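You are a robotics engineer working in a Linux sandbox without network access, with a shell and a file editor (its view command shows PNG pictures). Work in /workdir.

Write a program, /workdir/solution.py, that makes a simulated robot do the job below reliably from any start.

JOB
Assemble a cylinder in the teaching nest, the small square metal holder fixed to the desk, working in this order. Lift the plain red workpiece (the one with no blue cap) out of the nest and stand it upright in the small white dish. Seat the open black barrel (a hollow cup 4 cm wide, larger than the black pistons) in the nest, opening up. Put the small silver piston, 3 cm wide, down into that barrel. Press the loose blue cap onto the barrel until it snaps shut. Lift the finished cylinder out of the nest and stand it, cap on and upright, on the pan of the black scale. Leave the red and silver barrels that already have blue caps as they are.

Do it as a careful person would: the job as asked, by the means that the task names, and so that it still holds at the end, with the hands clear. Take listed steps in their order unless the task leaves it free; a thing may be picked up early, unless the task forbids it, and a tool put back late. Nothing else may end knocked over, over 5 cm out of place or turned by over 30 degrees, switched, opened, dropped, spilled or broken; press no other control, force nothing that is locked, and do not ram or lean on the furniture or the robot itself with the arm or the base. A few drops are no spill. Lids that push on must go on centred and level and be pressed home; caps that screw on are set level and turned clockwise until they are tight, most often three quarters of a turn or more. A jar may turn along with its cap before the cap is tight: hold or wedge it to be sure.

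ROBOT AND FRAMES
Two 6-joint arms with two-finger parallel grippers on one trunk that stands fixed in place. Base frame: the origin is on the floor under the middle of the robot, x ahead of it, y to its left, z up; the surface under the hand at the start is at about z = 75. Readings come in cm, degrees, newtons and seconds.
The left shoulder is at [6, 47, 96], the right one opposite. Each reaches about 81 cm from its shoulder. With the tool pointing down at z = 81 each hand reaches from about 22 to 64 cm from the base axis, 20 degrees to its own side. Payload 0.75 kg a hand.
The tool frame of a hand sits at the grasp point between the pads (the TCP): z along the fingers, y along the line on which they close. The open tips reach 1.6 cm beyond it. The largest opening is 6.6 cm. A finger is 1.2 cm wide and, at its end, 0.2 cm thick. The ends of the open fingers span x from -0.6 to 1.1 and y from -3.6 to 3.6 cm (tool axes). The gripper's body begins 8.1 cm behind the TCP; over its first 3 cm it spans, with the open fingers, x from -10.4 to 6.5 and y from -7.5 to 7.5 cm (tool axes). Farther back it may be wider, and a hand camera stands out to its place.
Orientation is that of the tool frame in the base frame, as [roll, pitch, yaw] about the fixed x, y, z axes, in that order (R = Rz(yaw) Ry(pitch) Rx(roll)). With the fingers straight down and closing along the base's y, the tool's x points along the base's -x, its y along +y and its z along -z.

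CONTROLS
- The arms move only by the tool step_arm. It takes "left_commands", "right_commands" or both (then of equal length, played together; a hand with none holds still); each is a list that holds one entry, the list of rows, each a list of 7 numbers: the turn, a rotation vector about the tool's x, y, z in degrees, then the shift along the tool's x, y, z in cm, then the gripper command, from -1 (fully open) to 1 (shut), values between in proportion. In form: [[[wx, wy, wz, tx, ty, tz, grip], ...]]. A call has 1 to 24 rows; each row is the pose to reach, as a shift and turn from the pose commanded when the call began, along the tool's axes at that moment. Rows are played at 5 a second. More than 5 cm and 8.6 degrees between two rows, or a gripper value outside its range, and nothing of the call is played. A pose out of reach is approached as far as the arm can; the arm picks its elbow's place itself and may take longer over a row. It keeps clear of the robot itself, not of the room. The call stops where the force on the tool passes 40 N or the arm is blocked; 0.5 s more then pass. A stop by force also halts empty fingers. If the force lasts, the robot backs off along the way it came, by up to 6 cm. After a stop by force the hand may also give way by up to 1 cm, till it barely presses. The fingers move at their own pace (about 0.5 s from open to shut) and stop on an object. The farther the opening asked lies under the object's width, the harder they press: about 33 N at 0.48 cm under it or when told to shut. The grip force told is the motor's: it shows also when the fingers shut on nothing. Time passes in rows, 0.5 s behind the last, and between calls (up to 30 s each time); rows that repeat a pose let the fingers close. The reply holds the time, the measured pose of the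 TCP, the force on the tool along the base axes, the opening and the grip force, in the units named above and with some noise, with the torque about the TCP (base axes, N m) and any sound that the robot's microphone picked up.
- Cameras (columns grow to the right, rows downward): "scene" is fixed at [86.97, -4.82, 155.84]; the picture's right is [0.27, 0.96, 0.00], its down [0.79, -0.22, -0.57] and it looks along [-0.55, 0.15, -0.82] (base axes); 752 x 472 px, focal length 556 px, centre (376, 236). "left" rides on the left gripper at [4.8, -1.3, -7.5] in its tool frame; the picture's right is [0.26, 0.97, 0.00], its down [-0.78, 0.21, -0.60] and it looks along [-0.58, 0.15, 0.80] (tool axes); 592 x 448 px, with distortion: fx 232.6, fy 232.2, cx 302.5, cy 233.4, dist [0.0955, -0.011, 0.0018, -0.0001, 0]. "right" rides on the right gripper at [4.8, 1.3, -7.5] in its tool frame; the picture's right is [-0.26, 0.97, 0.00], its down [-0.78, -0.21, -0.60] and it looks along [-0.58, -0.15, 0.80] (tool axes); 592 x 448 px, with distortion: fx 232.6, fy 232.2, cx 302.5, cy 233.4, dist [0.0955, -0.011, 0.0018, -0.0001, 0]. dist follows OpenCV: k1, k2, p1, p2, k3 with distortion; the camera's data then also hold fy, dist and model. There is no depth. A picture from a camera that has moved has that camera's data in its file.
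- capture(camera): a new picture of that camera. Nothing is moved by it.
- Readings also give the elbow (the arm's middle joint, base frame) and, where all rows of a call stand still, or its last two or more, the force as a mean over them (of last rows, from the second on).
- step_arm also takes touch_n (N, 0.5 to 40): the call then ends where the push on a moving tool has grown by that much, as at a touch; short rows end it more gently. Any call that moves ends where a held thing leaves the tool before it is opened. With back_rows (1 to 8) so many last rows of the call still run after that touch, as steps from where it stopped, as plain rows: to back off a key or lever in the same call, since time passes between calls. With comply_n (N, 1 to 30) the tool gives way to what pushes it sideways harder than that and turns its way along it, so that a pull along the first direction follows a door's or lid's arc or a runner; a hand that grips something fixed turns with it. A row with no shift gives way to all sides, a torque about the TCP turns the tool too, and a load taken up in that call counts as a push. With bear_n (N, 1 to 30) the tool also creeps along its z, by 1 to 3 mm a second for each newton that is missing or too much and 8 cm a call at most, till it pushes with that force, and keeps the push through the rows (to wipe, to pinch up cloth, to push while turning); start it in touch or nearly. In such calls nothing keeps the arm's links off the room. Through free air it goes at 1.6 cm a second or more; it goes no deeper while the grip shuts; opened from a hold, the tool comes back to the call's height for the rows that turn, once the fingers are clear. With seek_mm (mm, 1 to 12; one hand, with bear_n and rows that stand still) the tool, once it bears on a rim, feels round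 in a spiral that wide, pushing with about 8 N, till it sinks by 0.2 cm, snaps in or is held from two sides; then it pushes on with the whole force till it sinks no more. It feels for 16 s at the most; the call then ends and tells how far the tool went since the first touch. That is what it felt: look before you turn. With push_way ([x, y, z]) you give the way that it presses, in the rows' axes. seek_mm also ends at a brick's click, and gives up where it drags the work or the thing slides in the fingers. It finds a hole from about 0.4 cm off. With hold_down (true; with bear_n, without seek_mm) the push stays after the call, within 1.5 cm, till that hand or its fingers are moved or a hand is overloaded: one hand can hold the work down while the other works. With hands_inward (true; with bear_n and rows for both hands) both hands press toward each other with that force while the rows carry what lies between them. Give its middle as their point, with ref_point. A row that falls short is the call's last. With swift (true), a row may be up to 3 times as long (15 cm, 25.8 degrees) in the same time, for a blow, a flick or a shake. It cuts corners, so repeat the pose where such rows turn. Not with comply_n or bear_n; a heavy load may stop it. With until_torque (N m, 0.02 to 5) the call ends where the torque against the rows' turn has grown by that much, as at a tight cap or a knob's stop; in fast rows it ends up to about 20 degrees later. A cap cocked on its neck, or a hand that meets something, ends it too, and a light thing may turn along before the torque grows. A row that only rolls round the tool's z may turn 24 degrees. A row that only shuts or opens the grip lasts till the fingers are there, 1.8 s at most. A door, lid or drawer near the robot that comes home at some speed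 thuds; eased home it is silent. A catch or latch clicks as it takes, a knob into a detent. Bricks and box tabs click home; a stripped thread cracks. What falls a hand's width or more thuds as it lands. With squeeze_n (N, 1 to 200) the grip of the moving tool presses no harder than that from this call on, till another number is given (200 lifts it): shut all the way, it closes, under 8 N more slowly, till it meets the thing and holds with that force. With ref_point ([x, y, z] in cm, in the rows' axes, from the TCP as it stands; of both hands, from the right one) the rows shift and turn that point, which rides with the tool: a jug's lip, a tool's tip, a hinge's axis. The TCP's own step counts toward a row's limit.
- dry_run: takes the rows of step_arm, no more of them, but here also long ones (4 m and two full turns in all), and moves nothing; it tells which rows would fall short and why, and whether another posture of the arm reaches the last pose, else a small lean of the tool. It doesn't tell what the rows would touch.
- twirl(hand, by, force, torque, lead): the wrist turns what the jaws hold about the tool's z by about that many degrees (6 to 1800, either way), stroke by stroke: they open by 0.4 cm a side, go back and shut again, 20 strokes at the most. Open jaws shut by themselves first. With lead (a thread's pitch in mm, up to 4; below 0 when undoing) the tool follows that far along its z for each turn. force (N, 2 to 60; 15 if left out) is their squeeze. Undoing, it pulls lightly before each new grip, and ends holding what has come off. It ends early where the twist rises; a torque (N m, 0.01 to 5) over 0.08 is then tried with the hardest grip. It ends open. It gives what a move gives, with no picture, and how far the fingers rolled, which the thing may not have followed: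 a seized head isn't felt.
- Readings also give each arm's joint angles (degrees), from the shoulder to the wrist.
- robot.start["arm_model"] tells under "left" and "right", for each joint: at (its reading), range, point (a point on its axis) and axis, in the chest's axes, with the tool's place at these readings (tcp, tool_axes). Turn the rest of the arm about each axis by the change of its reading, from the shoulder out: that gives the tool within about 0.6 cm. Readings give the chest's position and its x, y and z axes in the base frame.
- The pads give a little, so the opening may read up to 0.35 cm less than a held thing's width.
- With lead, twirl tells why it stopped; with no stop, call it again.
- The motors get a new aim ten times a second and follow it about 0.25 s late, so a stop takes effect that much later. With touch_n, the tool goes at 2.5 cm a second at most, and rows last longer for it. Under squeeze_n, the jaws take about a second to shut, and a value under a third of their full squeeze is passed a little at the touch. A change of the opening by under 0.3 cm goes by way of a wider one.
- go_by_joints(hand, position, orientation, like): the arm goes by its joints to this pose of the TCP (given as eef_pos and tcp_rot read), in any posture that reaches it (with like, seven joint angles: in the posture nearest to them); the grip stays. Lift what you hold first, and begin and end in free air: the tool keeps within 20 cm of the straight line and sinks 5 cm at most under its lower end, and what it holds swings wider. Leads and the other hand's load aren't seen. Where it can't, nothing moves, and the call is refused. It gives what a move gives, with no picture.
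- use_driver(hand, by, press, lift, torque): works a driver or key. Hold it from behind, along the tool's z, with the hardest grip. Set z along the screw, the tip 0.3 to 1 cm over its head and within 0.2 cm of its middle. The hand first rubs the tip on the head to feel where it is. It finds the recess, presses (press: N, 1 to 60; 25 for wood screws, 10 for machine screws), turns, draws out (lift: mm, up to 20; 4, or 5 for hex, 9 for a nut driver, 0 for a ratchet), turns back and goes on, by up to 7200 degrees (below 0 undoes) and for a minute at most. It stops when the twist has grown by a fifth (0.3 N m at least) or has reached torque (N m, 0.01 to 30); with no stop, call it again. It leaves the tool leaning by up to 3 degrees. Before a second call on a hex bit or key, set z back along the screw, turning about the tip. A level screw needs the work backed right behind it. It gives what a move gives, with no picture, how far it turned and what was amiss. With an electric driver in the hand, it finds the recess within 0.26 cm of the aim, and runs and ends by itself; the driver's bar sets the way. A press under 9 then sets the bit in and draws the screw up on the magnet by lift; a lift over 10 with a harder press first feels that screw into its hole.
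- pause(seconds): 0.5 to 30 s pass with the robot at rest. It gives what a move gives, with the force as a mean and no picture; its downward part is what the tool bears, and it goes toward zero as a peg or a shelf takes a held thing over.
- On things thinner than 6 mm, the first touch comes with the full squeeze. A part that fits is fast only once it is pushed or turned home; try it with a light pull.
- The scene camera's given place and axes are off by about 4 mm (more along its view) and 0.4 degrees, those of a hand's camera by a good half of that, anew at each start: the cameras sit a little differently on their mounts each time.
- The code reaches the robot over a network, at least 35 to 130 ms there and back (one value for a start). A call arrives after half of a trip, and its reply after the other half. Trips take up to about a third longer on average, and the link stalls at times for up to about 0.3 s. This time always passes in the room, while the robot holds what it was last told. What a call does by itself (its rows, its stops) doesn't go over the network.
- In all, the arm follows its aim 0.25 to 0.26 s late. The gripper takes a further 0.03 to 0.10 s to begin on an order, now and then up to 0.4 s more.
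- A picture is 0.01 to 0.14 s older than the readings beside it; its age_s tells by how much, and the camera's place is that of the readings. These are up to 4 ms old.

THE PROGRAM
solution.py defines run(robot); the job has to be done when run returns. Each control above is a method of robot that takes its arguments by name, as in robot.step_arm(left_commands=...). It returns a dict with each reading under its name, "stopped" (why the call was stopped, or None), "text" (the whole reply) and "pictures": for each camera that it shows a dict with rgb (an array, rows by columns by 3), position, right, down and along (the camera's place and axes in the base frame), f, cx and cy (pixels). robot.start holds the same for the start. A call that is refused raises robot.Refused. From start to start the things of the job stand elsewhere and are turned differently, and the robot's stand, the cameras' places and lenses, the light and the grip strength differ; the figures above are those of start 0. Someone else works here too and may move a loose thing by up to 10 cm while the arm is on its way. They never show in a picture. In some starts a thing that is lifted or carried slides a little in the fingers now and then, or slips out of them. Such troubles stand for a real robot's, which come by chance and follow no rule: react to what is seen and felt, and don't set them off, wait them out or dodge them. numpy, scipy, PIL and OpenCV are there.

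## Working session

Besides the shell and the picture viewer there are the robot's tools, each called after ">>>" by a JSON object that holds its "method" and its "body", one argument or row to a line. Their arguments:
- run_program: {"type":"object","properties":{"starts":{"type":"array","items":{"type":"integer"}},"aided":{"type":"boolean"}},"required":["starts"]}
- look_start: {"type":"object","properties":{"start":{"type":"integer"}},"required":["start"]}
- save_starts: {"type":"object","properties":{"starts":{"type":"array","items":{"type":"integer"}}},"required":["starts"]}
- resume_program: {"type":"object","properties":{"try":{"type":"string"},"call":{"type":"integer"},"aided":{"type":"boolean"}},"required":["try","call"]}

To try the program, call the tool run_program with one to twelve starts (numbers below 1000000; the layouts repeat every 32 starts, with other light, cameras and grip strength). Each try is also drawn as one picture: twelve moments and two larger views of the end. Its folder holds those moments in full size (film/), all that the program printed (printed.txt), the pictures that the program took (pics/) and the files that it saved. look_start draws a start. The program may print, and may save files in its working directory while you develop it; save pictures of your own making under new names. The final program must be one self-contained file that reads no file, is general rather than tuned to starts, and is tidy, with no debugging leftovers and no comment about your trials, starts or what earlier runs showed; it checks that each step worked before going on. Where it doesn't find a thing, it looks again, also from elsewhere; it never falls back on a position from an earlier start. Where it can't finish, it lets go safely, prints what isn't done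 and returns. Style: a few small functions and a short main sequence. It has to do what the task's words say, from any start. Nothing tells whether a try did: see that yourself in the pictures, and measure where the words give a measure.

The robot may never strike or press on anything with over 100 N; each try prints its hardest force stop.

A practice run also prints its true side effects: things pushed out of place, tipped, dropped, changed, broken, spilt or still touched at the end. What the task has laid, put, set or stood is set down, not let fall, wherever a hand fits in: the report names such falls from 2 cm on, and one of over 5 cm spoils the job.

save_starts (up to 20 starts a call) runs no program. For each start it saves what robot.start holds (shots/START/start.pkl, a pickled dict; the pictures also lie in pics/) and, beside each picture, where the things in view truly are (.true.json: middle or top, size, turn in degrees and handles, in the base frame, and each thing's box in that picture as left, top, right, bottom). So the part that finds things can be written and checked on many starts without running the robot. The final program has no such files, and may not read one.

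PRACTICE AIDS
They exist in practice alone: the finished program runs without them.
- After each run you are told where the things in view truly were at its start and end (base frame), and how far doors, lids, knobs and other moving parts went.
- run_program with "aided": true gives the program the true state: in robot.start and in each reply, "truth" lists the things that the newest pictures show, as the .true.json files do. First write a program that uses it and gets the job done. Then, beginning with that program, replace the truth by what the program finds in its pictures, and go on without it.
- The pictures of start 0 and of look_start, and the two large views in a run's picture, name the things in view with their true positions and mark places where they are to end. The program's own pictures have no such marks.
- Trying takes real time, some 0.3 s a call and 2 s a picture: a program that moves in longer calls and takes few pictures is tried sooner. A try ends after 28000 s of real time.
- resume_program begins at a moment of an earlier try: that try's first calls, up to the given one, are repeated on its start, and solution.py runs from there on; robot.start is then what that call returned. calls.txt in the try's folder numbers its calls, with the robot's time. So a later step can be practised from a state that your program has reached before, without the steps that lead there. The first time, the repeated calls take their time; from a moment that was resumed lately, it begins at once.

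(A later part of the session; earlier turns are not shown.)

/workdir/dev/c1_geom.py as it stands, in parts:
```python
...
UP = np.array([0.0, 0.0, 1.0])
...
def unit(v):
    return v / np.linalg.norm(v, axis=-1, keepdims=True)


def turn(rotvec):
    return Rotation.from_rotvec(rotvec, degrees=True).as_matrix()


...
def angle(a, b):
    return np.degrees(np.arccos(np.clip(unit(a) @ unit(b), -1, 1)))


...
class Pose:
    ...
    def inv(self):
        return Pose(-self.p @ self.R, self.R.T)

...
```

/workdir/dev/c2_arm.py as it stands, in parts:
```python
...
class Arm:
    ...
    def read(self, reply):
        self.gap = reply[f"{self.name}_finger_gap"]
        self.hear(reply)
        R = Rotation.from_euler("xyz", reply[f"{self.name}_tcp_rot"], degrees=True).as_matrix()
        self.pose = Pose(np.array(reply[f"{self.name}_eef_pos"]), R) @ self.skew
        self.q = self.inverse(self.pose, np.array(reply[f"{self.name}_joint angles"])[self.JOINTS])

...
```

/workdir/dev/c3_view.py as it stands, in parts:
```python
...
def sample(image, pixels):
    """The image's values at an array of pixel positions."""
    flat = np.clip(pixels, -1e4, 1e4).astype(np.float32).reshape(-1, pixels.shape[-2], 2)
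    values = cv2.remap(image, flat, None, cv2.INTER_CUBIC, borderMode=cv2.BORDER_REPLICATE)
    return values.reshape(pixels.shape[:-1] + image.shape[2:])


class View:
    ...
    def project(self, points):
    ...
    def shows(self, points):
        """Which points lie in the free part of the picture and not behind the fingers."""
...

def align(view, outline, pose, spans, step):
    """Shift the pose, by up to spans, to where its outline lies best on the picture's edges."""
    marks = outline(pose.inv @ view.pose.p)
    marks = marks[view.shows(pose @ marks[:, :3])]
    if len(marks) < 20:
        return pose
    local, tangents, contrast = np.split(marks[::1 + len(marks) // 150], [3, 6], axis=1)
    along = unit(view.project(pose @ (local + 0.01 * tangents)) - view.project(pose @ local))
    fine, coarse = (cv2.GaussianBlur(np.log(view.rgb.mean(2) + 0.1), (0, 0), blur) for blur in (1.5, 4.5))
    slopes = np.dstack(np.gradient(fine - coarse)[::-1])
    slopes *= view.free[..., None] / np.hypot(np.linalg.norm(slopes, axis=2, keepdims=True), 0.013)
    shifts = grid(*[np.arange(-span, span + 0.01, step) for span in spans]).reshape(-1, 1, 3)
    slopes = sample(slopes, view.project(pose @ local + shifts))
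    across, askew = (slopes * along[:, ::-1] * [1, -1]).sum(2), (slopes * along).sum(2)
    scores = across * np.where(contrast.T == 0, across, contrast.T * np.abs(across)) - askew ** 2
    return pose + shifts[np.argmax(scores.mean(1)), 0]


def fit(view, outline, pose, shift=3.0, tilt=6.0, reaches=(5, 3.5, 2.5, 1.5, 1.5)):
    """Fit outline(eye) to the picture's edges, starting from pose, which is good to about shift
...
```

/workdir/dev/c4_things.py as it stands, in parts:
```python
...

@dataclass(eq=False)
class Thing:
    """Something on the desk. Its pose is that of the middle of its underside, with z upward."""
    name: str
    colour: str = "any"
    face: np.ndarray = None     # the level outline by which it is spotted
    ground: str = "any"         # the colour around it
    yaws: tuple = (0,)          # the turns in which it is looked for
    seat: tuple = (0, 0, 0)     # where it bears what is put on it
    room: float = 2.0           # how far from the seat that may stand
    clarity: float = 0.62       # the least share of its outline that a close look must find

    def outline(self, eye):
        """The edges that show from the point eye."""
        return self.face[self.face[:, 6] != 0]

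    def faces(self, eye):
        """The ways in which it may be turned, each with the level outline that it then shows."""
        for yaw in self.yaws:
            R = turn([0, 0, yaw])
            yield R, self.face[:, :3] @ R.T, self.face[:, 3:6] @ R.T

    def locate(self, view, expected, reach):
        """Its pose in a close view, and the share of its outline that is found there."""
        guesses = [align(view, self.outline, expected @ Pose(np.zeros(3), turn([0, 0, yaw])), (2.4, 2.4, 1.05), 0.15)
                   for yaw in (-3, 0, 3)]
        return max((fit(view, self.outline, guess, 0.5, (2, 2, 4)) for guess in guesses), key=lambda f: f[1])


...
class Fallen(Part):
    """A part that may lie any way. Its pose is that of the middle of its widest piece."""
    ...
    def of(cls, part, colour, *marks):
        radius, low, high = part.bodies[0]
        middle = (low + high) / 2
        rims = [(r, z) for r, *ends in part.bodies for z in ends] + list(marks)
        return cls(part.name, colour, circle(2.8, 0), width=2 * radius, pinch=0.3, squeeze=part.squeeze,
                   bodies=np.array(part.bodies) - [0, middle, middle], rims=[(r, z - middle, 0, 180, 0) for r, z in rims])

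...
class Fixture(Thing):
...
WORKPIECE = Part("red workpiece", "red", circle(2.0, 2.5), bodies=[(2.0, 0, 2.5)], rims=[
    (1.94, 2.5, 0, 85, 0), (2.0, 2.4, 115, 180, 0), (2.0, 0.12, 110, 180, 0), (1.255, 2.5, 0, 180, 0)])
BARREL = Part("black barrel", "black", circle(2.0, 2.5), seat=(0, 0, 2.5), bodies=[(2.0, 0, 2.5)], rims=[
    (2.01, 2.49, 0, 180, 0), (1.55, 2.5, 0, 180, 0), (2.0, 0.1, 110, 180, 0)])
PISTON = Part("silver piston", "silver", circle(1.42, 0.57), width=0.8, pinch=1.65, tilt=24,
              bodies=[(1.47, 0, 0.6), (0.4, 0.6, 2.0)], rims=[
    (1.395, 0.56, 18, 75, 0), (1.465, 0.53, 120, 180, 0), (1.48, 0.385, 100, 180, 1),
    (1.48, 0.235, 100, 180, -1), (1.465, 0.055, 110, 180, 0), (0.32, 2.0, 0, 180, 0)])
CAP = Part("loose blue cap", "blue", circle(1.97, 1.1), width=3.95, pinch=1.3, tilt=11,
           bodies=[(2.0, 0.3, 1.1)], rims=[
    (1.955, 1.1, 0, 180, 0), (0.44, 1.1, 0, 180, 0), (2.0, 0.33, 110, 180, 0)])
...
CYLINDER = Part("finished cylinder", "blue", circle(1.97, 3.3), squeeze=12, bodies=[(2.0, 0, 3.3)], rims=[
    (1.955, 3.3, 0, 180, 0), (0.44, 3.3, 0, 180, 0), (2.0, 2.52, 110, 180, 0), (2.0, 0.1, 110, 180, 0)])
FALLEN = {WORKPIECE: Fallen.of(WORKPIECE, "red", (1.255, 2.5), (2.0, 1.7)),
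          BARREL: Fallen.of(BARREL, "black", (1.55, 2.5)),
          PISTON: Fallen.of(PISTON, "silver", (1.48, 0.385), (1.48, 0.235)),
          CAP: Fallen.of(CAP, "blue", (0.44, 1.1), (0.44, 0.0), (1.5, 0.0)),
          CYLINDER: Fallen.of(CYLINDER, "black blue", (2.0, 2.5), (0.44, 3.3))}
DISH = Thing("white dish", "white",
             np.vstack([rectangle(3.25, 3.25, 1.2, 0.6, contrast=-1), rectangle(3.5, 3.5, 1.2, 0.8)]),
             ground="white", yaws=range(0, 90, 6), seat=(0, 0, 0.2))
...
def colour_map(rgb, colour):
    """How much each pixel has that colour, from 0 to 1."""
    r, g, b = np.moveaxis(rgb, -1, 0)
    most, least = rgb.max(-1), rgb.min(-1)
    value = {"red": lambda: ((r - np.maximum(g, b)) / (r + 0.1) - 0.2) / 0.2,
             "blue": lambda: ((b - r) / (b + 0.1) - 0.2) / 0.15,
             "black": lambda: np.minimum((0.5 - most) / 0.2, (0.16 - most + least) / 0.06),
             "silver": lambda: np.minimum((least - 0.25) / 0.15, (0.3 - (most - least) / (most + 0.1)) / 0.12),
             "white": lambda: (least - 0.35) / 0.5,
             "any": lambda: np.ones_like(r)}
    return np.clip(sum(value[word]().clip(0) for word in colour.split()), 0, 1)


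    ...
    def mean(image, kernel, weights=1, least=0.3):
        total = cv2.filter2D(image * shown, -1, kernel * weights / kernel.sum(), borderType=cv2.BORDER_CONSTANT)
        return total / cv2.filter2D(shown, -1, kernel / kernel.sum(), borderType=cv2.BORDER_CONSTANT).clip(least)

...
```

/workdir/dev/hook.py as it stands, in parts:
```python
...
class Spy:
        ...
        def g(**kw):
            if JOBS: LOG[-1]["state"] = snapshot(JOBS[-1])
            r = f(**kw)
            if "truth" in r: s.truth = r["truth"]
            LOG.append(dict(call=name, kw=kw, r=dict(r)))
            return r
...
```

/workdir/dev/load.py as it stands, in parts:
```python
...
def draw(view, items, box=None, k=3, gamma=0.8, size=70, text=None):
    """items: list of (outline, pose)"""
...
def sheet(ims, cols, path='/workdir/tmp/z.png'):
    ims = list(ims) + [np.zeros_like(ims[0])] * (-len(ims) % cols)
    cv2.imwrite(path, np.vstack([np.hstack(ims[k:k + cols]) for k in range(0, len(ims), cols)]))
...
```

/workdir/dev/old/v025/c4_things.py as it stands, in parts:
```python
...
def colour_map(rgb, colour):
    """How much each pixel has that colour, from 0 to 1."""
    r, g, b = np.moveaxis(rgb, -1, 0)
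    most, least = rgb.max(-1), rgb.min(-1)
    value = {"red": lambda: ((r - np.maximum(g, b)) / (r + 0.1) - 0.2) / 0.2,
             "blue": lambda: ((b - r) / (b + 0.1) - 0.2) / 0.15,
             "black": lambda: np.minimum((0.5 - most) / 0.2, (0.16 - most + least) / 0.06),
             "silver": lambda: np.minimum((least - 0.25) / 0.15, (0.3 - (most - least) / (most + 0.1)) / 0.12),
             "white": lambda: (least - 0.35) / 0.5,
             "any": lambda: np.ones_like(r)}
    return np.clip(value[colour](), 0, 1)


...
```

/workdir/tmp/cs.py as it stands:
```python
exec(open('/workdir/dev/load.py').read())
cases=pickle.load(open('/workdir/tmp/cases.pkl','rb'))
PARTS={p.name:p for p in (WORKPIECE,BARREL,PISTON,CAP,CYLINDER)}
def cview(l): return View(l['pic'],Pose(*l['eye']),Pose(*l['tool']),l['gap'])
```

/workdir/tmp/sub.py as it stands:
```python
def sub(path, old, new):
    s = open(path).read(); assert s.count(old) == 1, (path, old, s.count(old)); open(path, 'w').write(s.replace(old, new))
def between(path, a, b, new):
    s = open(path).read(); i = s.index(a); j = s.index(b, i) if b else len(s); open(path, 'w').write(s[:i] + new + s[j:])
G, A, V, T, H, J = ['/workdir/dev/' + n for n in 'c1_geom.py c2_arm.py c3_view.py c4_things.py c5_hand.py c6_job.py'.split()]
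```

View /workdir/tmp/z.png

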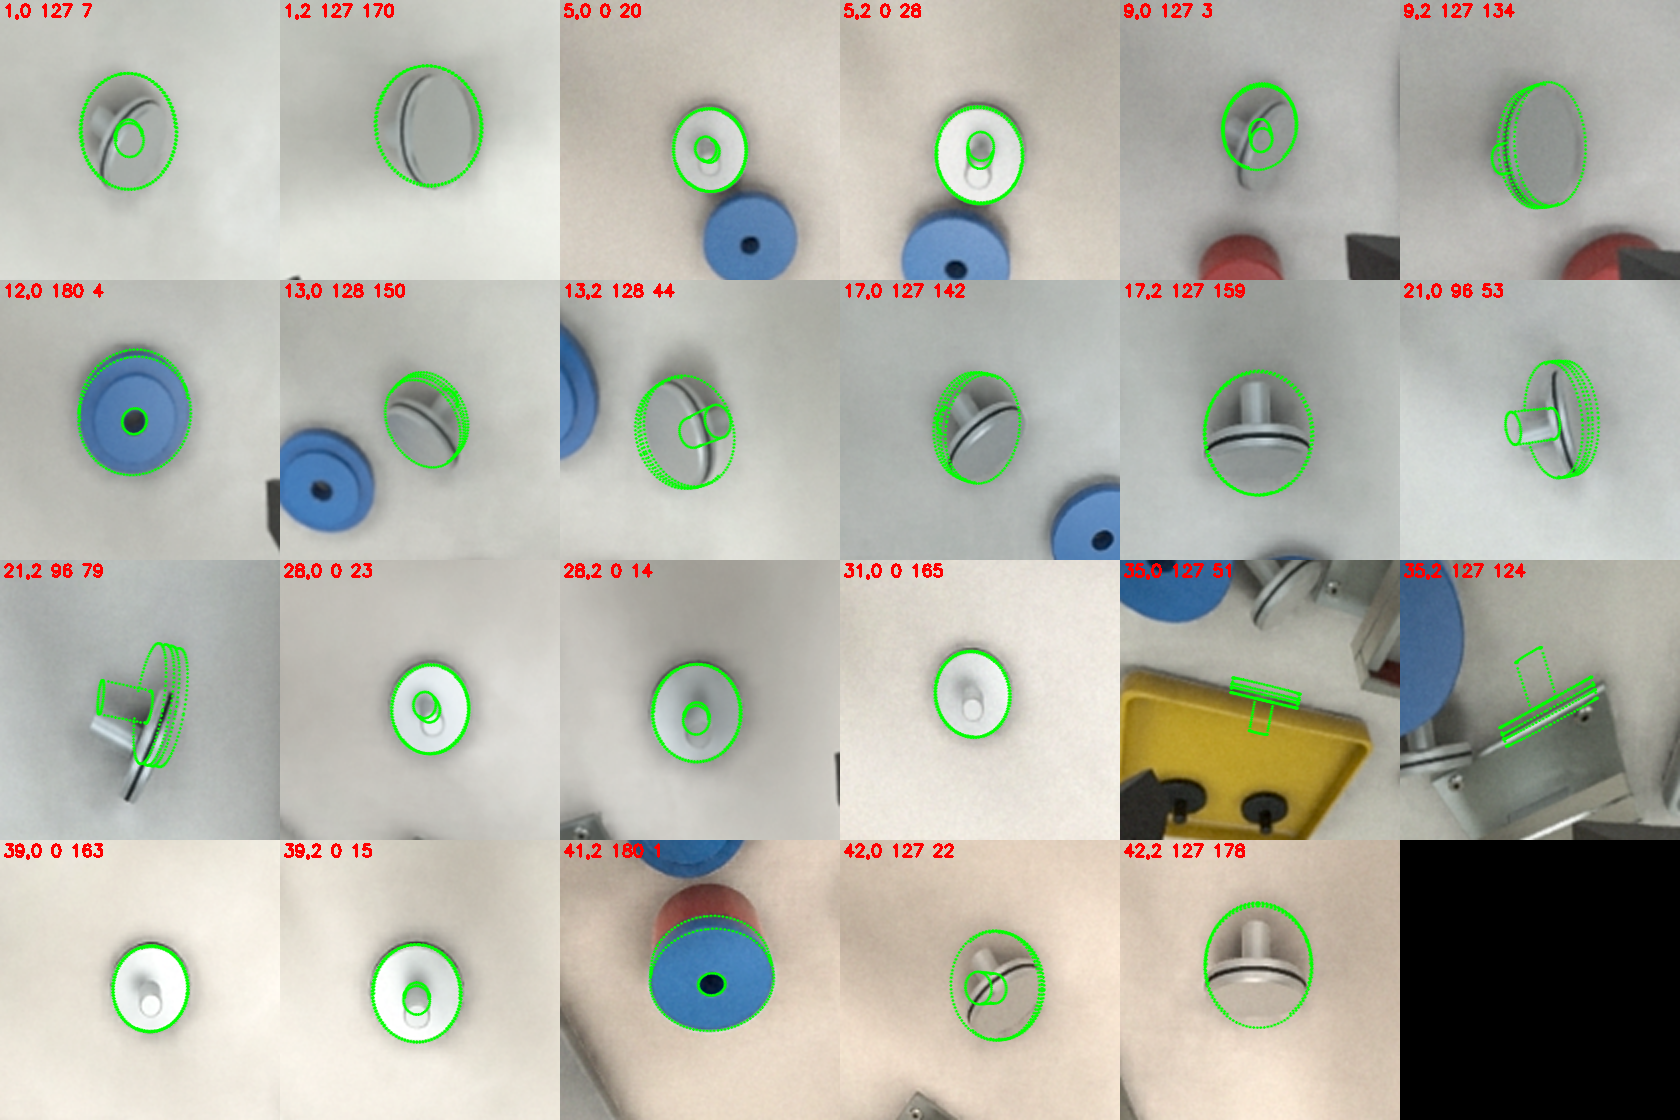

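```bash
cd /workdir && cat > tmp/d7.py <<'E'
exec(open('tmp/cs.py').read())
m=FALLEN[PISTON]; ims=[]; TR={}
m2=Fallen.of(PISTON,"silver"); m2.rims=[(1.48,0.085,0,180,1),(1.48,-0.065,0,180,-1),(0.38,1.7,0,180,0)]
for k in (1,9,13,17,21,25,35,42):
  c=cases[k]
  for j in (0,2):
    v=cview(c['looks'][j]); best=None
    for az in range(0,360,15):
        R=turn([0,0,az])@turn([0,c['true']['tilt'],0]); pose=Pose(np.array(c['true']['centre'])-0.7*R[:,2],R)
        pose=align(v,m2.outline,pose,(2.4,2.4,0),0.1); pose,s=fit(v,m2.outline,pose,0.5,4.0,(2.5,1.5,1.5))
        if best is None or s>best[1]: best=pose,s,az
    TR[k,j]=best[0].p,best[0].R
    print(k,j,best[1],best[2],c['true']['yaw'],angle(best[0].axis,UP),best[0]@[0,0,0.7]-c['true']['centre'])
    ims+=[draw(v,[],box=v.project(best[0].p),k=3,size=42,text=f"{k},{j}"),draw(v,[(m.outline,best[0])],box=v.project(best[0].p),k=3,size=42)]
pickle.dump(TR,open('tmp/ptrue.pkl','wb'))
sheet(ims,8)
E
python3 tmp/d7.py
```

```text
1 0 0.8034505073080609 270 -160.0 127.8887571220317 [ 0.15 -0.48  0.34]
1 2 0.7431346599744099 270 -160.0 126.6880034721008 [ 0.54 -0.47 -0.11]
9 0 0.6461891065188592 300 -117.0 128.62788416764838 [-0.5   1.3  -0.01]
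9 2 0.5981996975493817 300 -117.0 129.11696679866793 [-0.21  1.58  0.02]
13 0 0.7303604801659345 165 90.0 128.75303330892595 [-0.26  0.3   0.17]
13 2 0.6716571294351161 165 90.0 129.1657884251979 [-0.05  0.27  0.11]
17 0 0.586394421170943 255 -95.0 126.85884909310509 [0.16 0.14 0.43]
17 2 0.6422597330522026 255 -95.0 126.30229808717347 [-0.03 -0.24  0.72]
21 0 0.6353539122760681 330 -126.0 97.78218408063965 [-0.38 -0.3   0.18]
21 2 0.6887147235480717 330 -126.0 97.08319796129379 [-0.27 -0.32 -0.05]
25 0 0.8860002926587375 255 -149.0 126.0869353520704 [-0.32 -0.06  0.25]
25 2 0.9070790501782217 255 -149.0 127.73769737466995 [0.06 0.19 0.23]
35 0 0.88086634872252 255 52.0 127.45955848060173 [-0.04 -0.18 -0.14]
35 2 0.5756100267288493 255 52.0 121.27468885868723 [-1.18 -0.06 -0.11]
42 0 0.6771182611116078 255 11.0 127.04121677079888 [-0.06 -0.17 -0.36]
42 2 0.8545857140783801 255 11.0 127.97418049388652 [ 0.05 -0.2   0.13]
```

View /workdir/tmp/z.png

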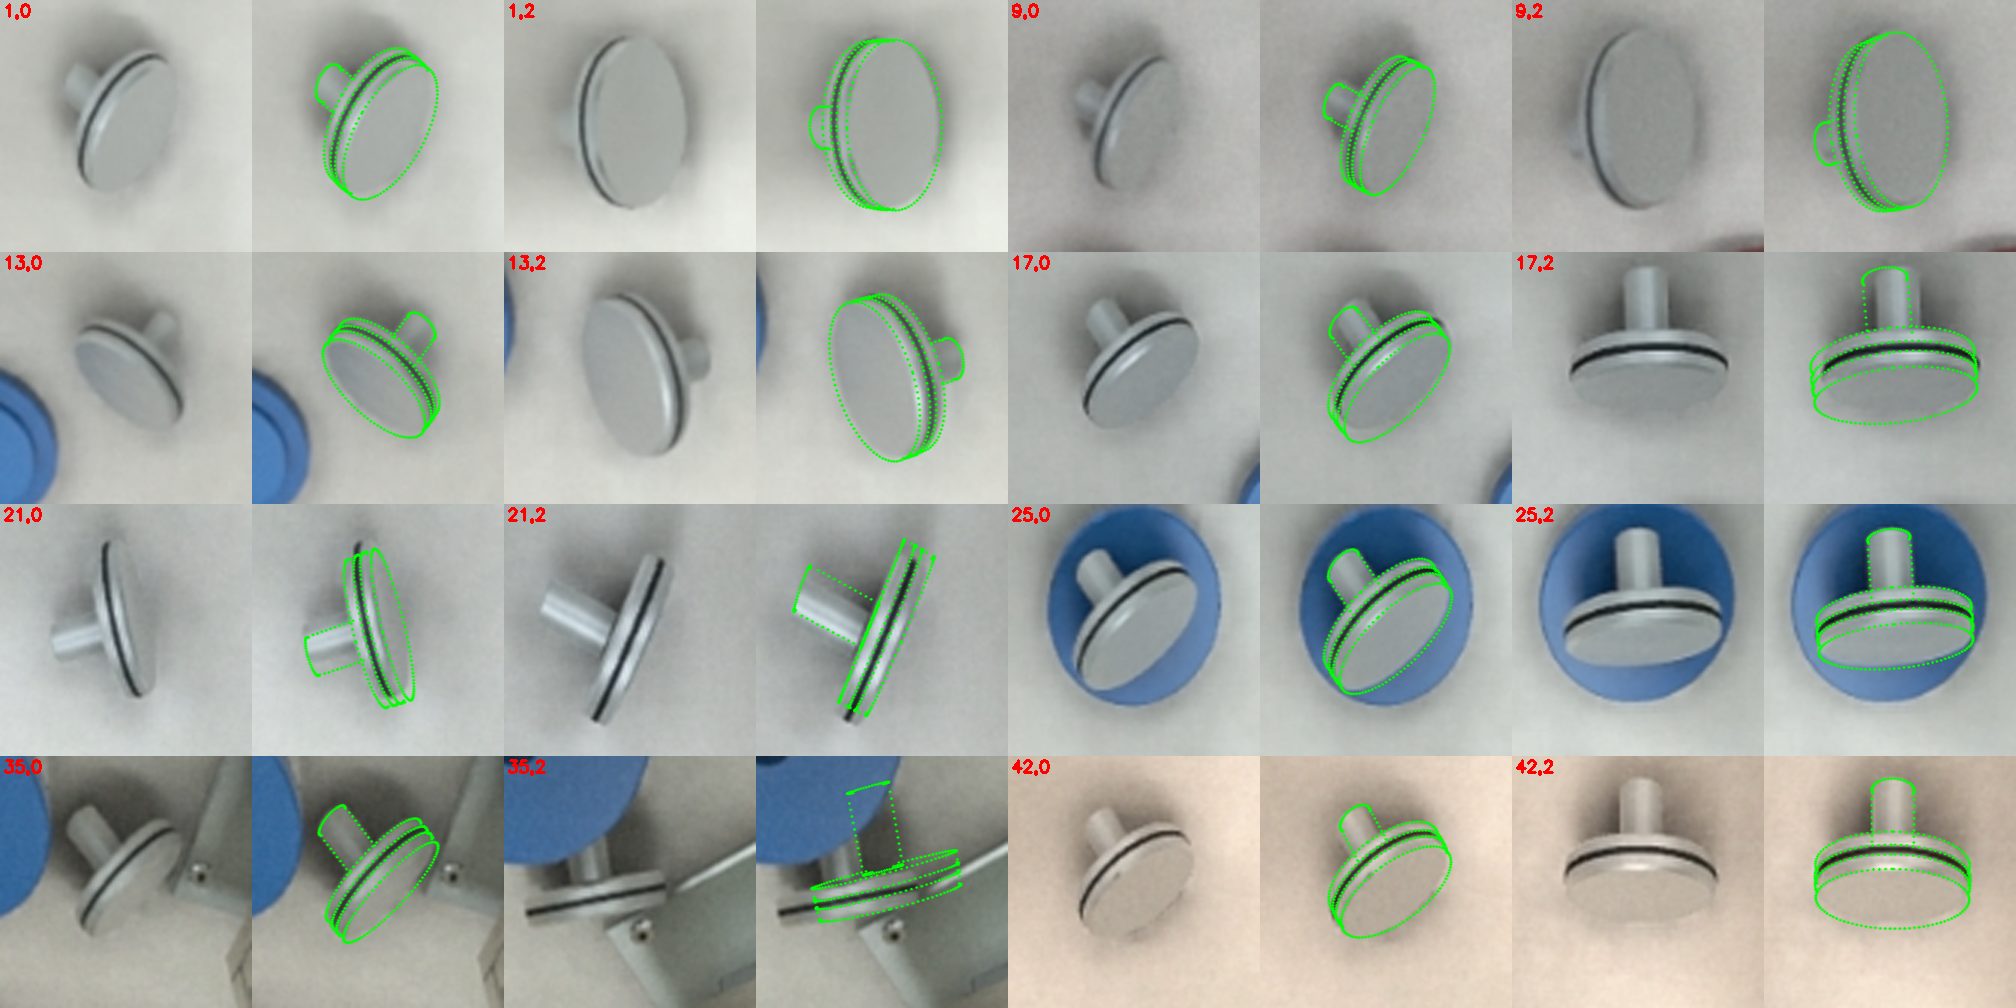

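```bash
cd /workdir && cp dev/old/v025/c4_things.py dev/c4_things.py && cat > tmp/p1.py <<'E'
exec(open('tmp/sub.py').read())
sub(T,'''@dataclass(eq=False)
class Fixture(Thing):''','''@dataclass(eq=False)
class Fallen(Part):
    """A part that may lie any way. Its pose is that of the middle of its widest piece."""
    rests: tuple = ()           # the tilts in which it comes to rest on its side

    @classmethod
    def of(cls, part, colour, rests, *rims):
        radius, low, high = part.bodies[0]
        middle = (low + high) / 2
        return cls(part.name, colour, width=2 * radius, pinch=0.3, squeeze=part.squeeze, rests=rests,
                   bodies=np.array(part.bodies) - [0, middle, middle],
                   rims=[(r, z - middle, 0, 180, contrast) for r, z, contrast in rims])

    def outline(self, eye):
        marks = super().outline(eye)
        x, y, z = (marks[:, :3] + np.geomspace(0.15, 3, 12)[:, None, None] * unit(eye - marks[:, :3])).T
        hidden = [(np.hypot(x, y) < radius - 0.04) & (z > low + 0.02) & (z < high - 0.02) for radius, low, high in self.bodies]
        return marks[~np.any(hidden, axis=(0, 2))]

    def guesses(self, view, expected, reach):
        turns = [np.eye(3), turn([180, 0, 0])] + [turn([0, 0, yaw]) @ turn([tilt, 0, 0]) for tilt in self.rests for yaw in range(0, 360, 15)]
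        return [align(view, self.outline, Pose(expected.p, R), (reach, reach, 2.1), (0.15, 0.15, 0.7), self.colour) for R in turns]


@dataclass(eq=False)
class Fixture(Thing):''')
sub(T,'''    return np.clip(value[colour](), 0, 1)''','''    return np.clip(sum(value[word]().clip(0) for word in colour.split()), 0, 1)''')
sub(T,'''(2.4, 2.4, 1.05), 0.15)''','''(2.4, 2.4, 1.05), [0.15] * 3)''')
sub(T,'''DISH = Thing(''','''FALLEN = {
    WORKPIECE: Fallen.of(WORKPIECE, "red", [90], (1.98, 0.02, 0), (1.98, 2.48, 0), (1.255, 2.5, 0), (2.0, 1.7, 0)),
    BARREL: Fallen.of(BARREL, "black", [90], (1.99, 0.01, 0), (2.0, 2.49, 0), (1.55, 2.5, 0)),
    PISTON: Fallen.of(PISTON, "silver", [96, 127], (1.42, 0.57, 0), (1.48, 0.385, 1), (1.48, 0.235, -1), (0.36, 2.0, 0)),
    CAP: Fallen.of(CAP, "blue", [90], (1.97, 1.1, 0), (1.98, 0.3, 0), (1.52, 0, 0), (0.44, 1.1, 0), (0.44, 0, 0)),
    CYLINDER: Fallen.of(CYLINDER, "black blue", [90], (1.99, 0.01, 0), (2.0, 2.5, 0), (1.97, 3.3, 0), (0.44, 3.3, 0))}
DISH = Thing(''')
sub(T,'''bodies=[(2.0, 0.3, 1.1)], rims=[''','''bodies=[(2.0, 0.3, 1.1), (1.52, 0, 0.3)], rims=[''')
sub(V,'''def align(view, outline, pose, spans, step):''','''def align(view, outline, pose, spans, steps, colour="any"):''')
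sub(V,'''for span in spans])''','''for span, step in zip(spans, steps)])''')
sub(V,'''    return pose + shifts[np.argmax(scores.mean(1)), 0]''','''    match = sample(cv2.blur(colour_map(view.rgb, colour), (21, 21)), view.project(pose.p + shifts))
    return pose + shifts[np.argmax(scores.mean(1).clip(0) * match[:, 0]), 0]''')
E
python3 tmp/p1.py
cat > tmp/d3.py <<'E'
exec(open('tmp/cs.py').read())
from multiprocessing import Pool
cv2.setNumThreads(1)
def one(a):
    k,j=a; c=cases[k]; v=cview(c['looks'][j]); m=FALLEN[PARTS[c['part']]]
    mid=np.r_[c['true']['centre'][:2]+np.random.default_rng(k).uniform(-1.2,1.2,2),77]; t=time.time()
    return [(g.p,g.R) for g in m.guesses(v,Pose(mid),3)],time.time()-t
jobs=[(k,j) for k,c in enumerate(cases) for j in (0,2)]
with Pool(2) as P: res=P.map(one,jobs,1)
pickle.dump(dict(zip(jobs,res)),open(f'tmp/cand.pkl','wb')); print(np.mean([t for r,t in res]))
E
time python3 tmp/d3.py
```

```text
11.67405387295617
real	8m51.520s
user	15m22.587s
sys	1m51.070s
```

```bash
cd /workdir && cat > tmp/d5.py <<'E'
exec(open('tmp/cs.py').read())
from multiprocessing import Pool
cv2.setNumThreads(1)
cand=pickle.load(open('tmp/cand.pkl','rb'))
def one(a):
    k,j=a; c=cases[k]; v=cview(c['looks'][j]); m=FALLEN[PARTS[c['part']]]; out=[]
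    for g,(p,R) in enumerate(cand[a][0]):
        pose,share=fit(v,m.outline,Pose(p,R),1.0,10.0)
        marks=m.outline(pose.inv@v.pose.p); pts=pose@marks[:,:3]; pts=pts[v.shows(pts)]
        if len(pts)<5: continue
        n=len(np.unique(np.round(v.project(pts)/2),axis=0))
        col=sample(colour_map(v.rgb,m.colour),v.project(pose.p+0.7*(pts-pose.p))).mean()
        out.append((share,len(pts),n,col,g,pose.p,pose.R))
    return out
with Pool(2) as P: res=P.map(one,list(cand))
pickle.dump(dict(zip(cand,res)),open('tmp/fits.pkl','wb'))
E
time python3 tmp/d5.py
cat > tmp/d6.py <<'E'
exec(open('tmp/cs.py').read())
fits=pickle.load(open('tmp/fits.pkl','rb')); ims=[]; bad=0
key=eval('lambda f:'+sys.argv[1])
for (k,j),out in fits.items():
    c=cases[k]; m=FALLEN[PARTS[c['part']]]
    b=max(out,key=key); share,n,nu,col,g,p,R=b; tilt=angle(R[:,2],UP)
    err=p-c['true']['centre']; ok=abs(tilt-c['true']['tilt'])<14 and np.linalg.norm(err)<2.2
    right=[f for f in out if abs(angle(f[6][:,2],UP)-c['true']['tilt'])<14]; r=max(right,key=key) if right else None
    sec=max((f for f in out if angle(f[6][:,2],R[:,2])>40),key=key)
    if not ok or key(sec)>0.85*key(b) or share<0.6:
        print(k,j,c['part'][-9:],c['true']['tilt'],'-> %.0f share %.2f n %d %d col %.2f'%(tilt,share,n,nu,col),err,'2nd %.0f %.2f %d ratio %.2f'%(angle(sec[6][:,2],UP),sec[0],sec[2],key(sec)/key(b)),'' if ok else 'BAD '+('none' if r is None else 'share %.2f n %d %d'%r[:3]))
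        ims.append(draw(cview(c['looks'][j]),[(m.outline,Pose(p,R))],k=2,text=f"{k},{j} {c['true']['tilt']} {tilt:.0f}"))
    bad+=not ok
print(bad); sheet(ims[:30],6)
E
python3 tmp/d6.py '(f[0]-0.25)*f[2]*f[3]'
```

```text
0 0  blue cap 0 -> 4 share 0.84 n 188 131 col 0.95 [ 0.46 -0.44  0.3 ] 2nd 174 0.61 199 ratio 0.95 
1 2 er piston 127 -> 135 share 0.59 n 162 87 col 1.00 [0.39 0.39 1.15] 2nd 101 0.49 110 ratio 0.90 
4 0  blue cap 0 -> 175 share 0.65 n 266 200 col 0.95 [-0.01 -0.02  0.24] 2nd 5 0.87 128 ratio 0.98 BAD share 0.87 n 182 128
4 2  blue cap 0 -> 2 share 0.82 n 202 155 col 0.94 [0.24 0.15 0.15] 2nd 175 0.60 223 ratio 0.91 
5 0 er piston 0 -> 4 share 0.57 n 276 117 col 1.00 [-0.    0.16 -1.15] 2nd 142 0.58 69 ratio 0.61 
5 2 er piston 0 -> 3 share 0.56 n 268 135 col 1.00 [-0.09 -0.19 -0.98] 2nd 144 0.64 63 ratio 0.59 
6 0 ck barrel 180 -> 179 share 0.85 n 190 141 col 0.84 [ 0.06  0.06 -0.13] 2nd 0 0.60 213 ratio 0.89 
6 2 ck barrel 180 -> 179 share 0.84 n 190 154 col 0.97 [-0.02 -0.17 -0.2 ] 2nd 1 0.59 238 ratio 0.88 
7 2 workpiece 90 -> 103 share 0.70 n 278 129 col 0.94 [ 0.88 -0.01 -3.11] 2nd 90 0.49 187 ratio 0.63 BAD share 0.70 n 278 129
8 0  blue cap 173 -> 178 share 0.52 n 294 219 col 1.00 [-0.23  0.91 -0.25] 2nd 5 0.54 145 ratio 0.71 
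9 2 er piston 127 -> 131 share 0.62 n 168 98 col 0.96 [-0.55  2.07  0.69] 2nd 128 0.40 90 ratio 0.39 BAD share 0.62 n 168 98
11 0 workpiece 180 -> 4 share 0.62 n 306 206 col 1.00 [0.57 0.6  0.09] 2nd 176 0.77 137 ratio 0.93 BAD share 0.77 n 228 137
11 2 workpiece 180 -> 4 share 0.57 n 306 230 col 1.00 [0.27 0.7  0.  ] 2nd 167 0.74 101 ratio 0.67 BAD share 0.74 n 130 101
15 2 workpiece 0 -> 9 share 0.58 n 252 209 col 1.00 [0.18 0.31 0.27] 2nd 167 0.59 109 ratio 0.54 
16 0  blue cap 0 -> 1 share 0.81 n 202 138 col 0.90 [0.08 0.38 0.42] 2nd 174 0.61 200 ratio 0.97 
17 2 er piston 127 -> 128 share 0.63 n 182 131 col 0.86 [ 0.08 -0.01  2.49] 2nd 95 0.32 129 ratio 0.19 BAD share 0.63 n 182 131
18 2 ck barrel 90 -> 90 share 0.80 n 196 150 col 1.00 [ 0.69  0.51 -0.04] 2nd 91 0.60 214 ratio 0.90 
19 2 workpiece 102 -> 93 share 0.41 n 328 156 col 0.99 [ 1.37  0.33 -0.85] 2nd 88 0.40 158 ratio 0.99 
20 0  blue cap 173 -> 173 share 0.59 n 294 222 col 1.00 [-0.18 -0.33  0.02] 2nd 10 0.67 149 ratio 0.84 
22 0 ck barrel 90 -> 89 share 0.53 n 286 214 col 0.90 [ 0.35 -0.57 -0.08] 2nd 88 0.60 155 ratio 0.92 
24 0  blue cap 0 -> 175 share 0.64 n 270 202 col 0.95 [-0.11  0.06  0.55] 2nd 6 0.88 126 ratio 0.99 BAD share 0.88 n 184 126
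28 0 er piston 0 -> 3 share 0.55 n 280 119 col 1.00 [ 0.05  0.11 -1.11] 2nd 178 0.65 62 ratio 0.69 
29 2 workpiece 170 -> 173 share 0.58 n 232 179 col 1.00 [ 0.06  0.34 -0.22] 2nd 5 0.37 254 ratio 0.51 
30 0  blue cap 0 -> 2 share 0.83 n 204 147 col 0.87 [ 0.07 -0.14  0.3 ] 2nd 174 0.61 197 ratio 0.88 
30 2  blue cap 0 -> 4 share 0.84 n 186 149 col 0.92 [ 0.   -0.01  0.29] 2nd 175 0.63 218 ratio 0.96 
31 0 er piston 0 -> 3 share 0.60 n 280 115 col 1.00 [ 0.13 -0.19 -0.99] 2nd 147 0.66 58 ratio 0.59 
31 2 er piston 0 -> 2 share 0.60 n 268 145 col 1.00 [ 0.03 -0.11 -0.8 ] 2nd 143 0.64 62 ratio 0.48 
32 0 ck barrel 90 -> 90 share 0.82 n 196 136 col 0.98 [ 0.15  0.05 -0.25] 2nd 88 0.65 193 ratio 1.00 
33 0 workpiece 90 -> 88 share 0.74 n 248 140 col 1.00 [ 0.23  0.1  -0.3 ] 2nd 92 0.70 133 ratio 0.86 
35 2 er piston 127 -> 124 share 0.50 n 192 120 col 0.98 [-3.19  0.79  0.49] 2nd 129 0.38 89 ratio 0.40 BAD share 0.50 n 192 120
36 2 ck barrel 180 -> 178 share 0.79 n 194 157 col 1.00 [-0.4   0.42 -0.49] 2nd 2 0.58 222 ratio 0.86 
37 2 workpiece 180 -> 171 share 0.60 n 228 160 col 1.00 [ 0.75 -0.45 -0.46] 2nd 1 0.44 249 ratio 0.84 
38 0  blue cap 0 -> 2 share 0.82 n 204 148 col 0.87 [-0.36  0.77  0.54] 2nd 174 0.61 201 ratio 0.88 
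40 0 ck barrel 17 -> 5 share 0.49 n 278 229 col 1.00 [-0.66  0.38  1.86] 2nd 171 0.56 125 ratio 0.71 
40 2 ck barrel 17 -> 169 share 0.55 n 192 161 col 1.00 [0.08 0.52 0.07] 2nd 5 0.42 249 ratio 0.88 BAD share 0.42 n 278 249
41 0  blue cap 180 -> 3 share 0.89 n 204 140 col 0.82 [ 0.06 -0.01  0.12] 2nd 166 0.49 180 ratio 0.59 BAD none
41 2  blue cap 180 -> 1 share 0.87 n 208 147 col 1.00 [ 4.53 -0.63  2.41] 2nd 172 0.44 222 ratio 0.46 BAD share 0.44 n 294 222
43 0 ck barrel 90 -> 91 share 0.59 n 286 172 col 0.95 [ 0.23 -0.09 -0.34] 2nd 89 0.67 135 ratio 0.93 
43 2 ck barrel 90 -> 86 share 0.79 n 284 120 col 1.00 [-0.01 -0.42 -0.07] 2nd 91 0.81 110 ratio 0.95 
44 2 workpiece 0 -> 7 share 0.63 n 256 212 col 0.99 [ 0.09  0.09 -0.48] 2nd 178 0.73 161 ratio 0.95 
11
real	1m46.092s
user	3m19.889s
sys	0m0.618s
```

View /workdir/tmp/z.png

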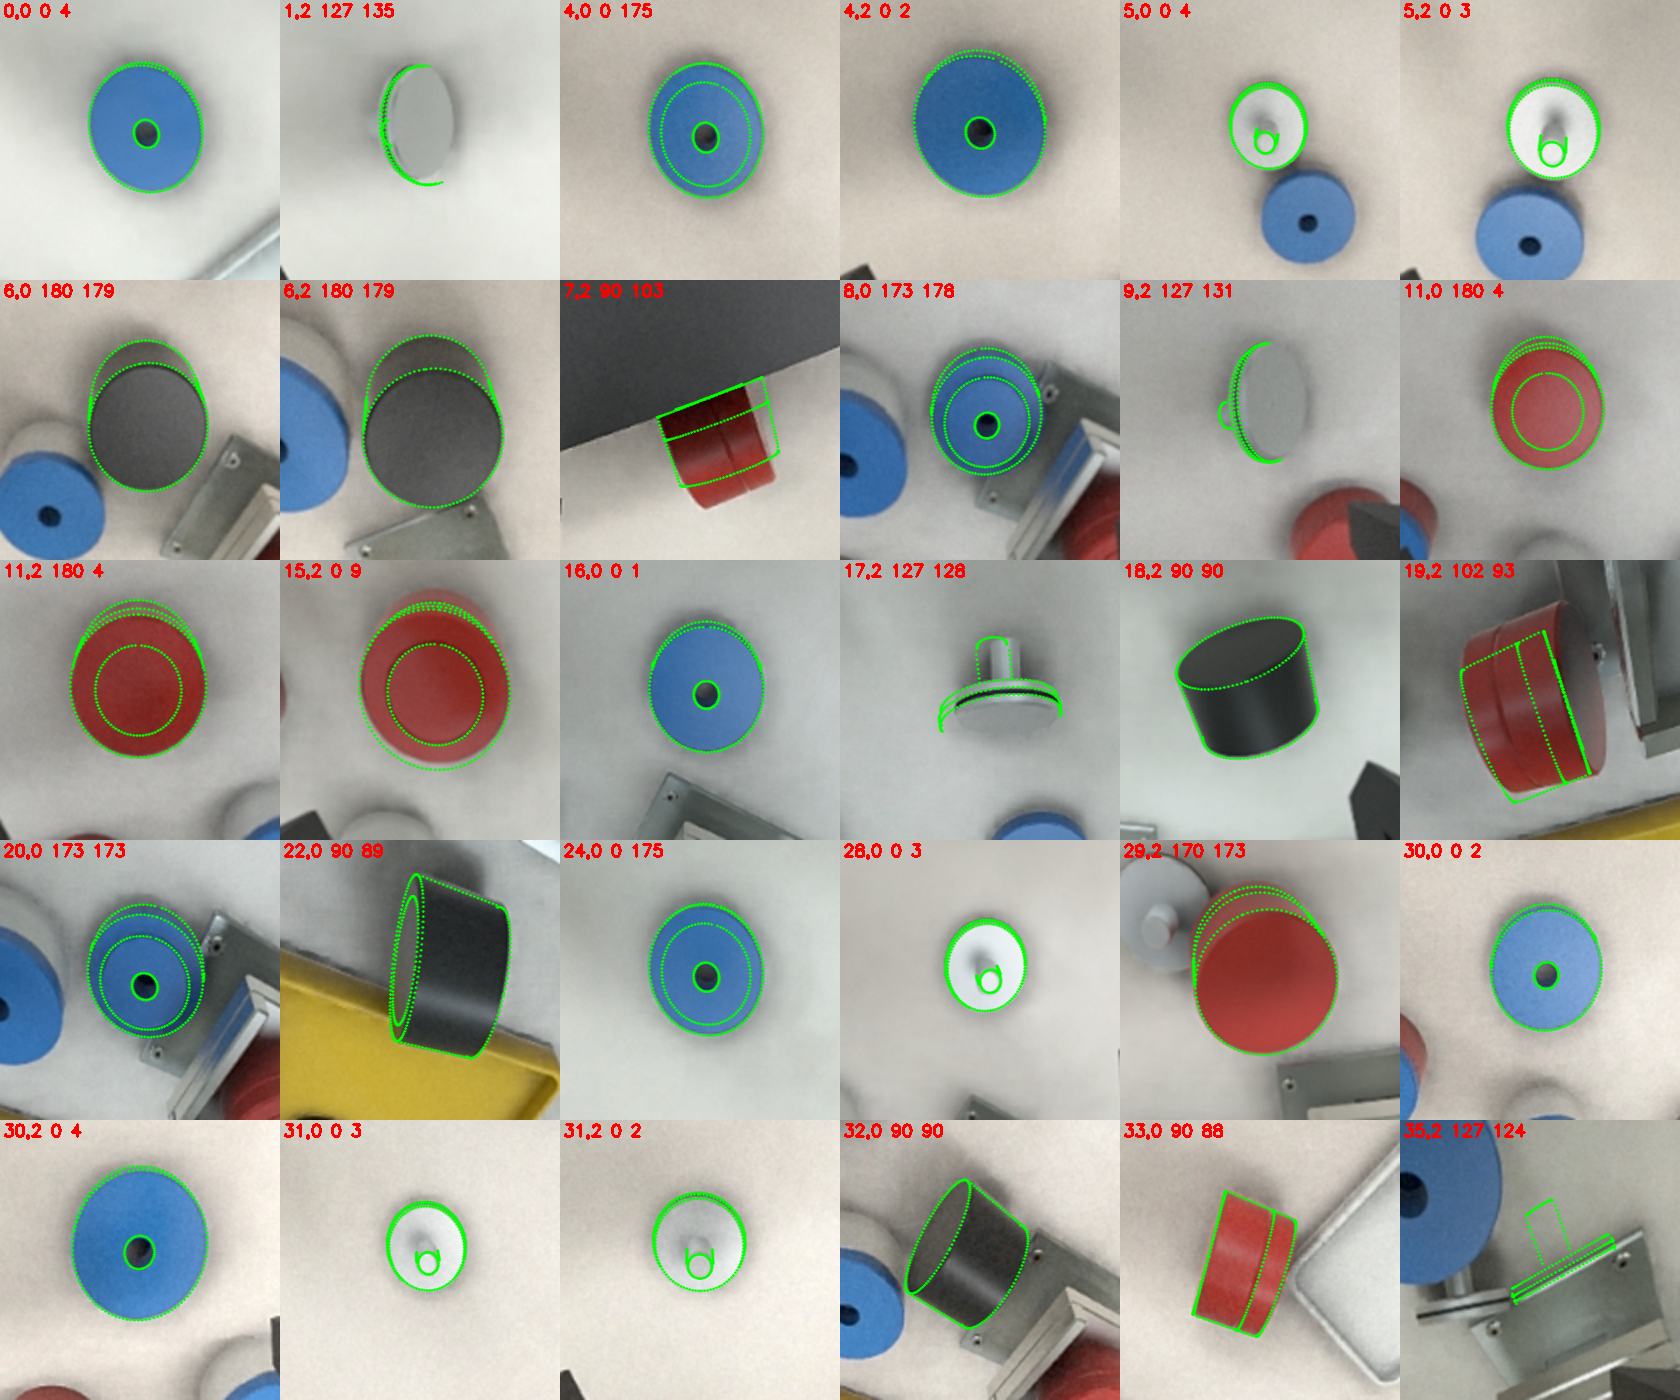

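```bash
cd /workdir && python3 tmp/d6.py '(f[0]-0.3)*f[1]*f[3]' | cut -c1-170
```

```text
1 2 er piston 127 -> 135 share 0.59 n 162 87 col 1.00 [0.39 0.39 1.15] 2nd 101 0.49 110 ratio 0.76 
4 0  blue cap 0 -> 5 share 0.87 n 182 128 col 0.93 [-0.01 -0.03  0.34] 2nd 175 0.65 200 ratio 0.91 
5 0 er piston 0 -> 4 share 0.57 n 276 117 col 1.00 [-0.    0.16 -1.15] 2nd 145 0.66 54 ratio 0.75 
5 2 er piston 0 -> 3 share 0.56 n 268 135 col 1.00 [-0.09 -0.19 -0.98] 2nd 143 0.65 60 ratio 0.76 
7 2 workpiece 90 -> 103 share 0.70 n 278 129 col 0.94 [ 0.88 -0.01 -3.11] 2nd 93 0.52 156 ratio 0.50 BAD share 0.70 n 278 129
8 0  blue cap 173 -> 178 share 0.52 n 294 219 col 1.00 [-0.23  0.91 -0.25] 2nd 5 0.54 145 ratio 0.77 
9 2 er piston 127 -> 131 share 0.62 n 168 98 col 0.96 [-0.55  2.07  0.69] 2nd 123 0.45 59 ratio 0.48 BAD share 0.62 n 168 98
11 0 workpiece 180 -> 176 share 0.77 n 228 137 col 1.00 [0.56 0.6  0.1 ] 2nd 4 0.62 206 ratio 0.92 
11 2 workpiece 180 -> 4 share 0.57 n 306 230 col 1.00 [0.27 0.7  0.  ] 2nd 167 0.74 101 ratio 0.69 BAD share 0.74 n 130 101
12 0  blue cap 180 -> 178 share 0.75 n 292 219 col 0.97 [-0.11  0.31  0.12] 2nd 3 0.86 144 ratio 0.87 
15 2 workpiece 0 -> 9 share 0.58 n 252 209 col 1.00 [0.18 0.31 0.27] 2nd 167 0.59 109 ratio 0.53 
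17 2 er piston 127 -> 128 share 0.63 n 182 131 col 0.86 [ 0.08 -0.01  2.49] 2nd 128 0.33 99 ratio 0.09 BAD share 0.63 n 182 131
18 0 ck barrel 90 -> 88 share 0.79 n 196 140 col 0.93 [ 0.51  0.72 -0.11] 2nd 100 0.58 106 ratio 0.91 
18 2 ck barrel 90 -> 87 share 0.81 n 196 146 col 1.00 [0.6  0.51 0.07] 2nd 91 0.60 214 ratio 0.86 
19 2 workpiece 102 -> 93 share 0.41 n 328 156 col 0.99 [ 1.37  0.33 -0.85] 2nd 88 0.40 158 ratio 0.73 
20 0  blue cap 173 -> 173 share 0.59 n 294 222 col 1.00 [-0.18 -0.33  0.02] 2nd 10 0.67 149 ratio 0.92 
22 0 ck barrel 90 -> 98 share 0.54 n 286 124 col 0.95 [ 0.24 -0.31  0.03] 2nd 88 0.60 155 ratio 0.82 
24 0  blue cap 0 -> 6 share 0.88 n 184 126 col 0.95 [-0.13  0.05  0.65] 2nd 175 0.64 202 ratio 0.88 
28 0 er piston 0 -> 3 share 0.55 n 280 119 col 1.00 [ 0.05  0.11 -1.11] 2nd 178 0.65 62 ratio 0.76 
29 2 workpiece 170 -> 173 share 0.58 n 232 179 col 1.00 [ 0.06  0.34 -0.22] 2nd 5 0.37 254 ratio 0.32 
30 2  blue cap 0 -> 4 share 0.84 n 186 149 col 0.92 [ 0.   -0.01  0.29] 2nd 175 0.63 218 ratio 0.91 
31 0 er piston 0 -> 3 share 0.60 n 280 115 col 1.00 [ 0.13 -0.19 -0.99] 2nd 147 0.66 58 ratio 0.66 
31 2 er piston 0 -> 2 share 0.60 n 268 145 col 1.00 [ 0.03 -0.11 -0.8 ] 2nd 142 0.65 57 ratio 0.64 
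32 0 ck barrel 90 -> 90 share 0.82 n 196 134 col 0.98 [ 0.15  0.05 -0.24] 2nd 88 0.65 193 ratio 0.98 
37 2 workpiece 180 -> 171 share 0.60 n 228 160 col 1.00 [ 0.75 -0.45 -0.46] 2nd 1 0.44 249 ratio 0.64 
40 0 ck barrel 17 -> 5 share 0.49 n 278 229 col 1.00 [-0.66  0.38  1.86] 2nd 171 0.56 125 ratio 0.94 
40 2 ck barrel 17 -> 169 share 0.55 n 192 161 col 1.00 [0.08 0.52 0.07] 2nd 5 0.42 249 ratio 0.70 BAD share 0.42 n 278 249
41 0  blue cap 180 -> 3 share 0.89 n 204 140 col 0.82 [ 0.06 -0.01  0.12] 2nd 166 0.49 180 ratio 0.55 BAD none
41 2  blue cap 180 -> 1 share 0.87 n 208 147 col 1.00 [ 4.53 -0.63  2.41] 2nd 172 0.44 222 ratio 0.35 BAD share 0.44 n 294 222
43 0 ck barrel 90 -> 91 share 0.59 n 286 172 col 0.95 [ 0.23 -0.09 -0.34] 2nd 89 0.67 135 ratio 0.84 
44 0 workpiece 0 -> 11 share 0.66 n 254 163 col 1.00 [ 0.41 -0.06 -0.62] 2nd 167 0.74 113 ratio 0.87 
44 2 workpiece 0 -> 178 share 0.73 n 224 161 col 0.98 [-0.03 -0.16 -0.06] 2nd 7 0.63 212 ratio 0.89 BAD share 0.63 n 256 212
8
```

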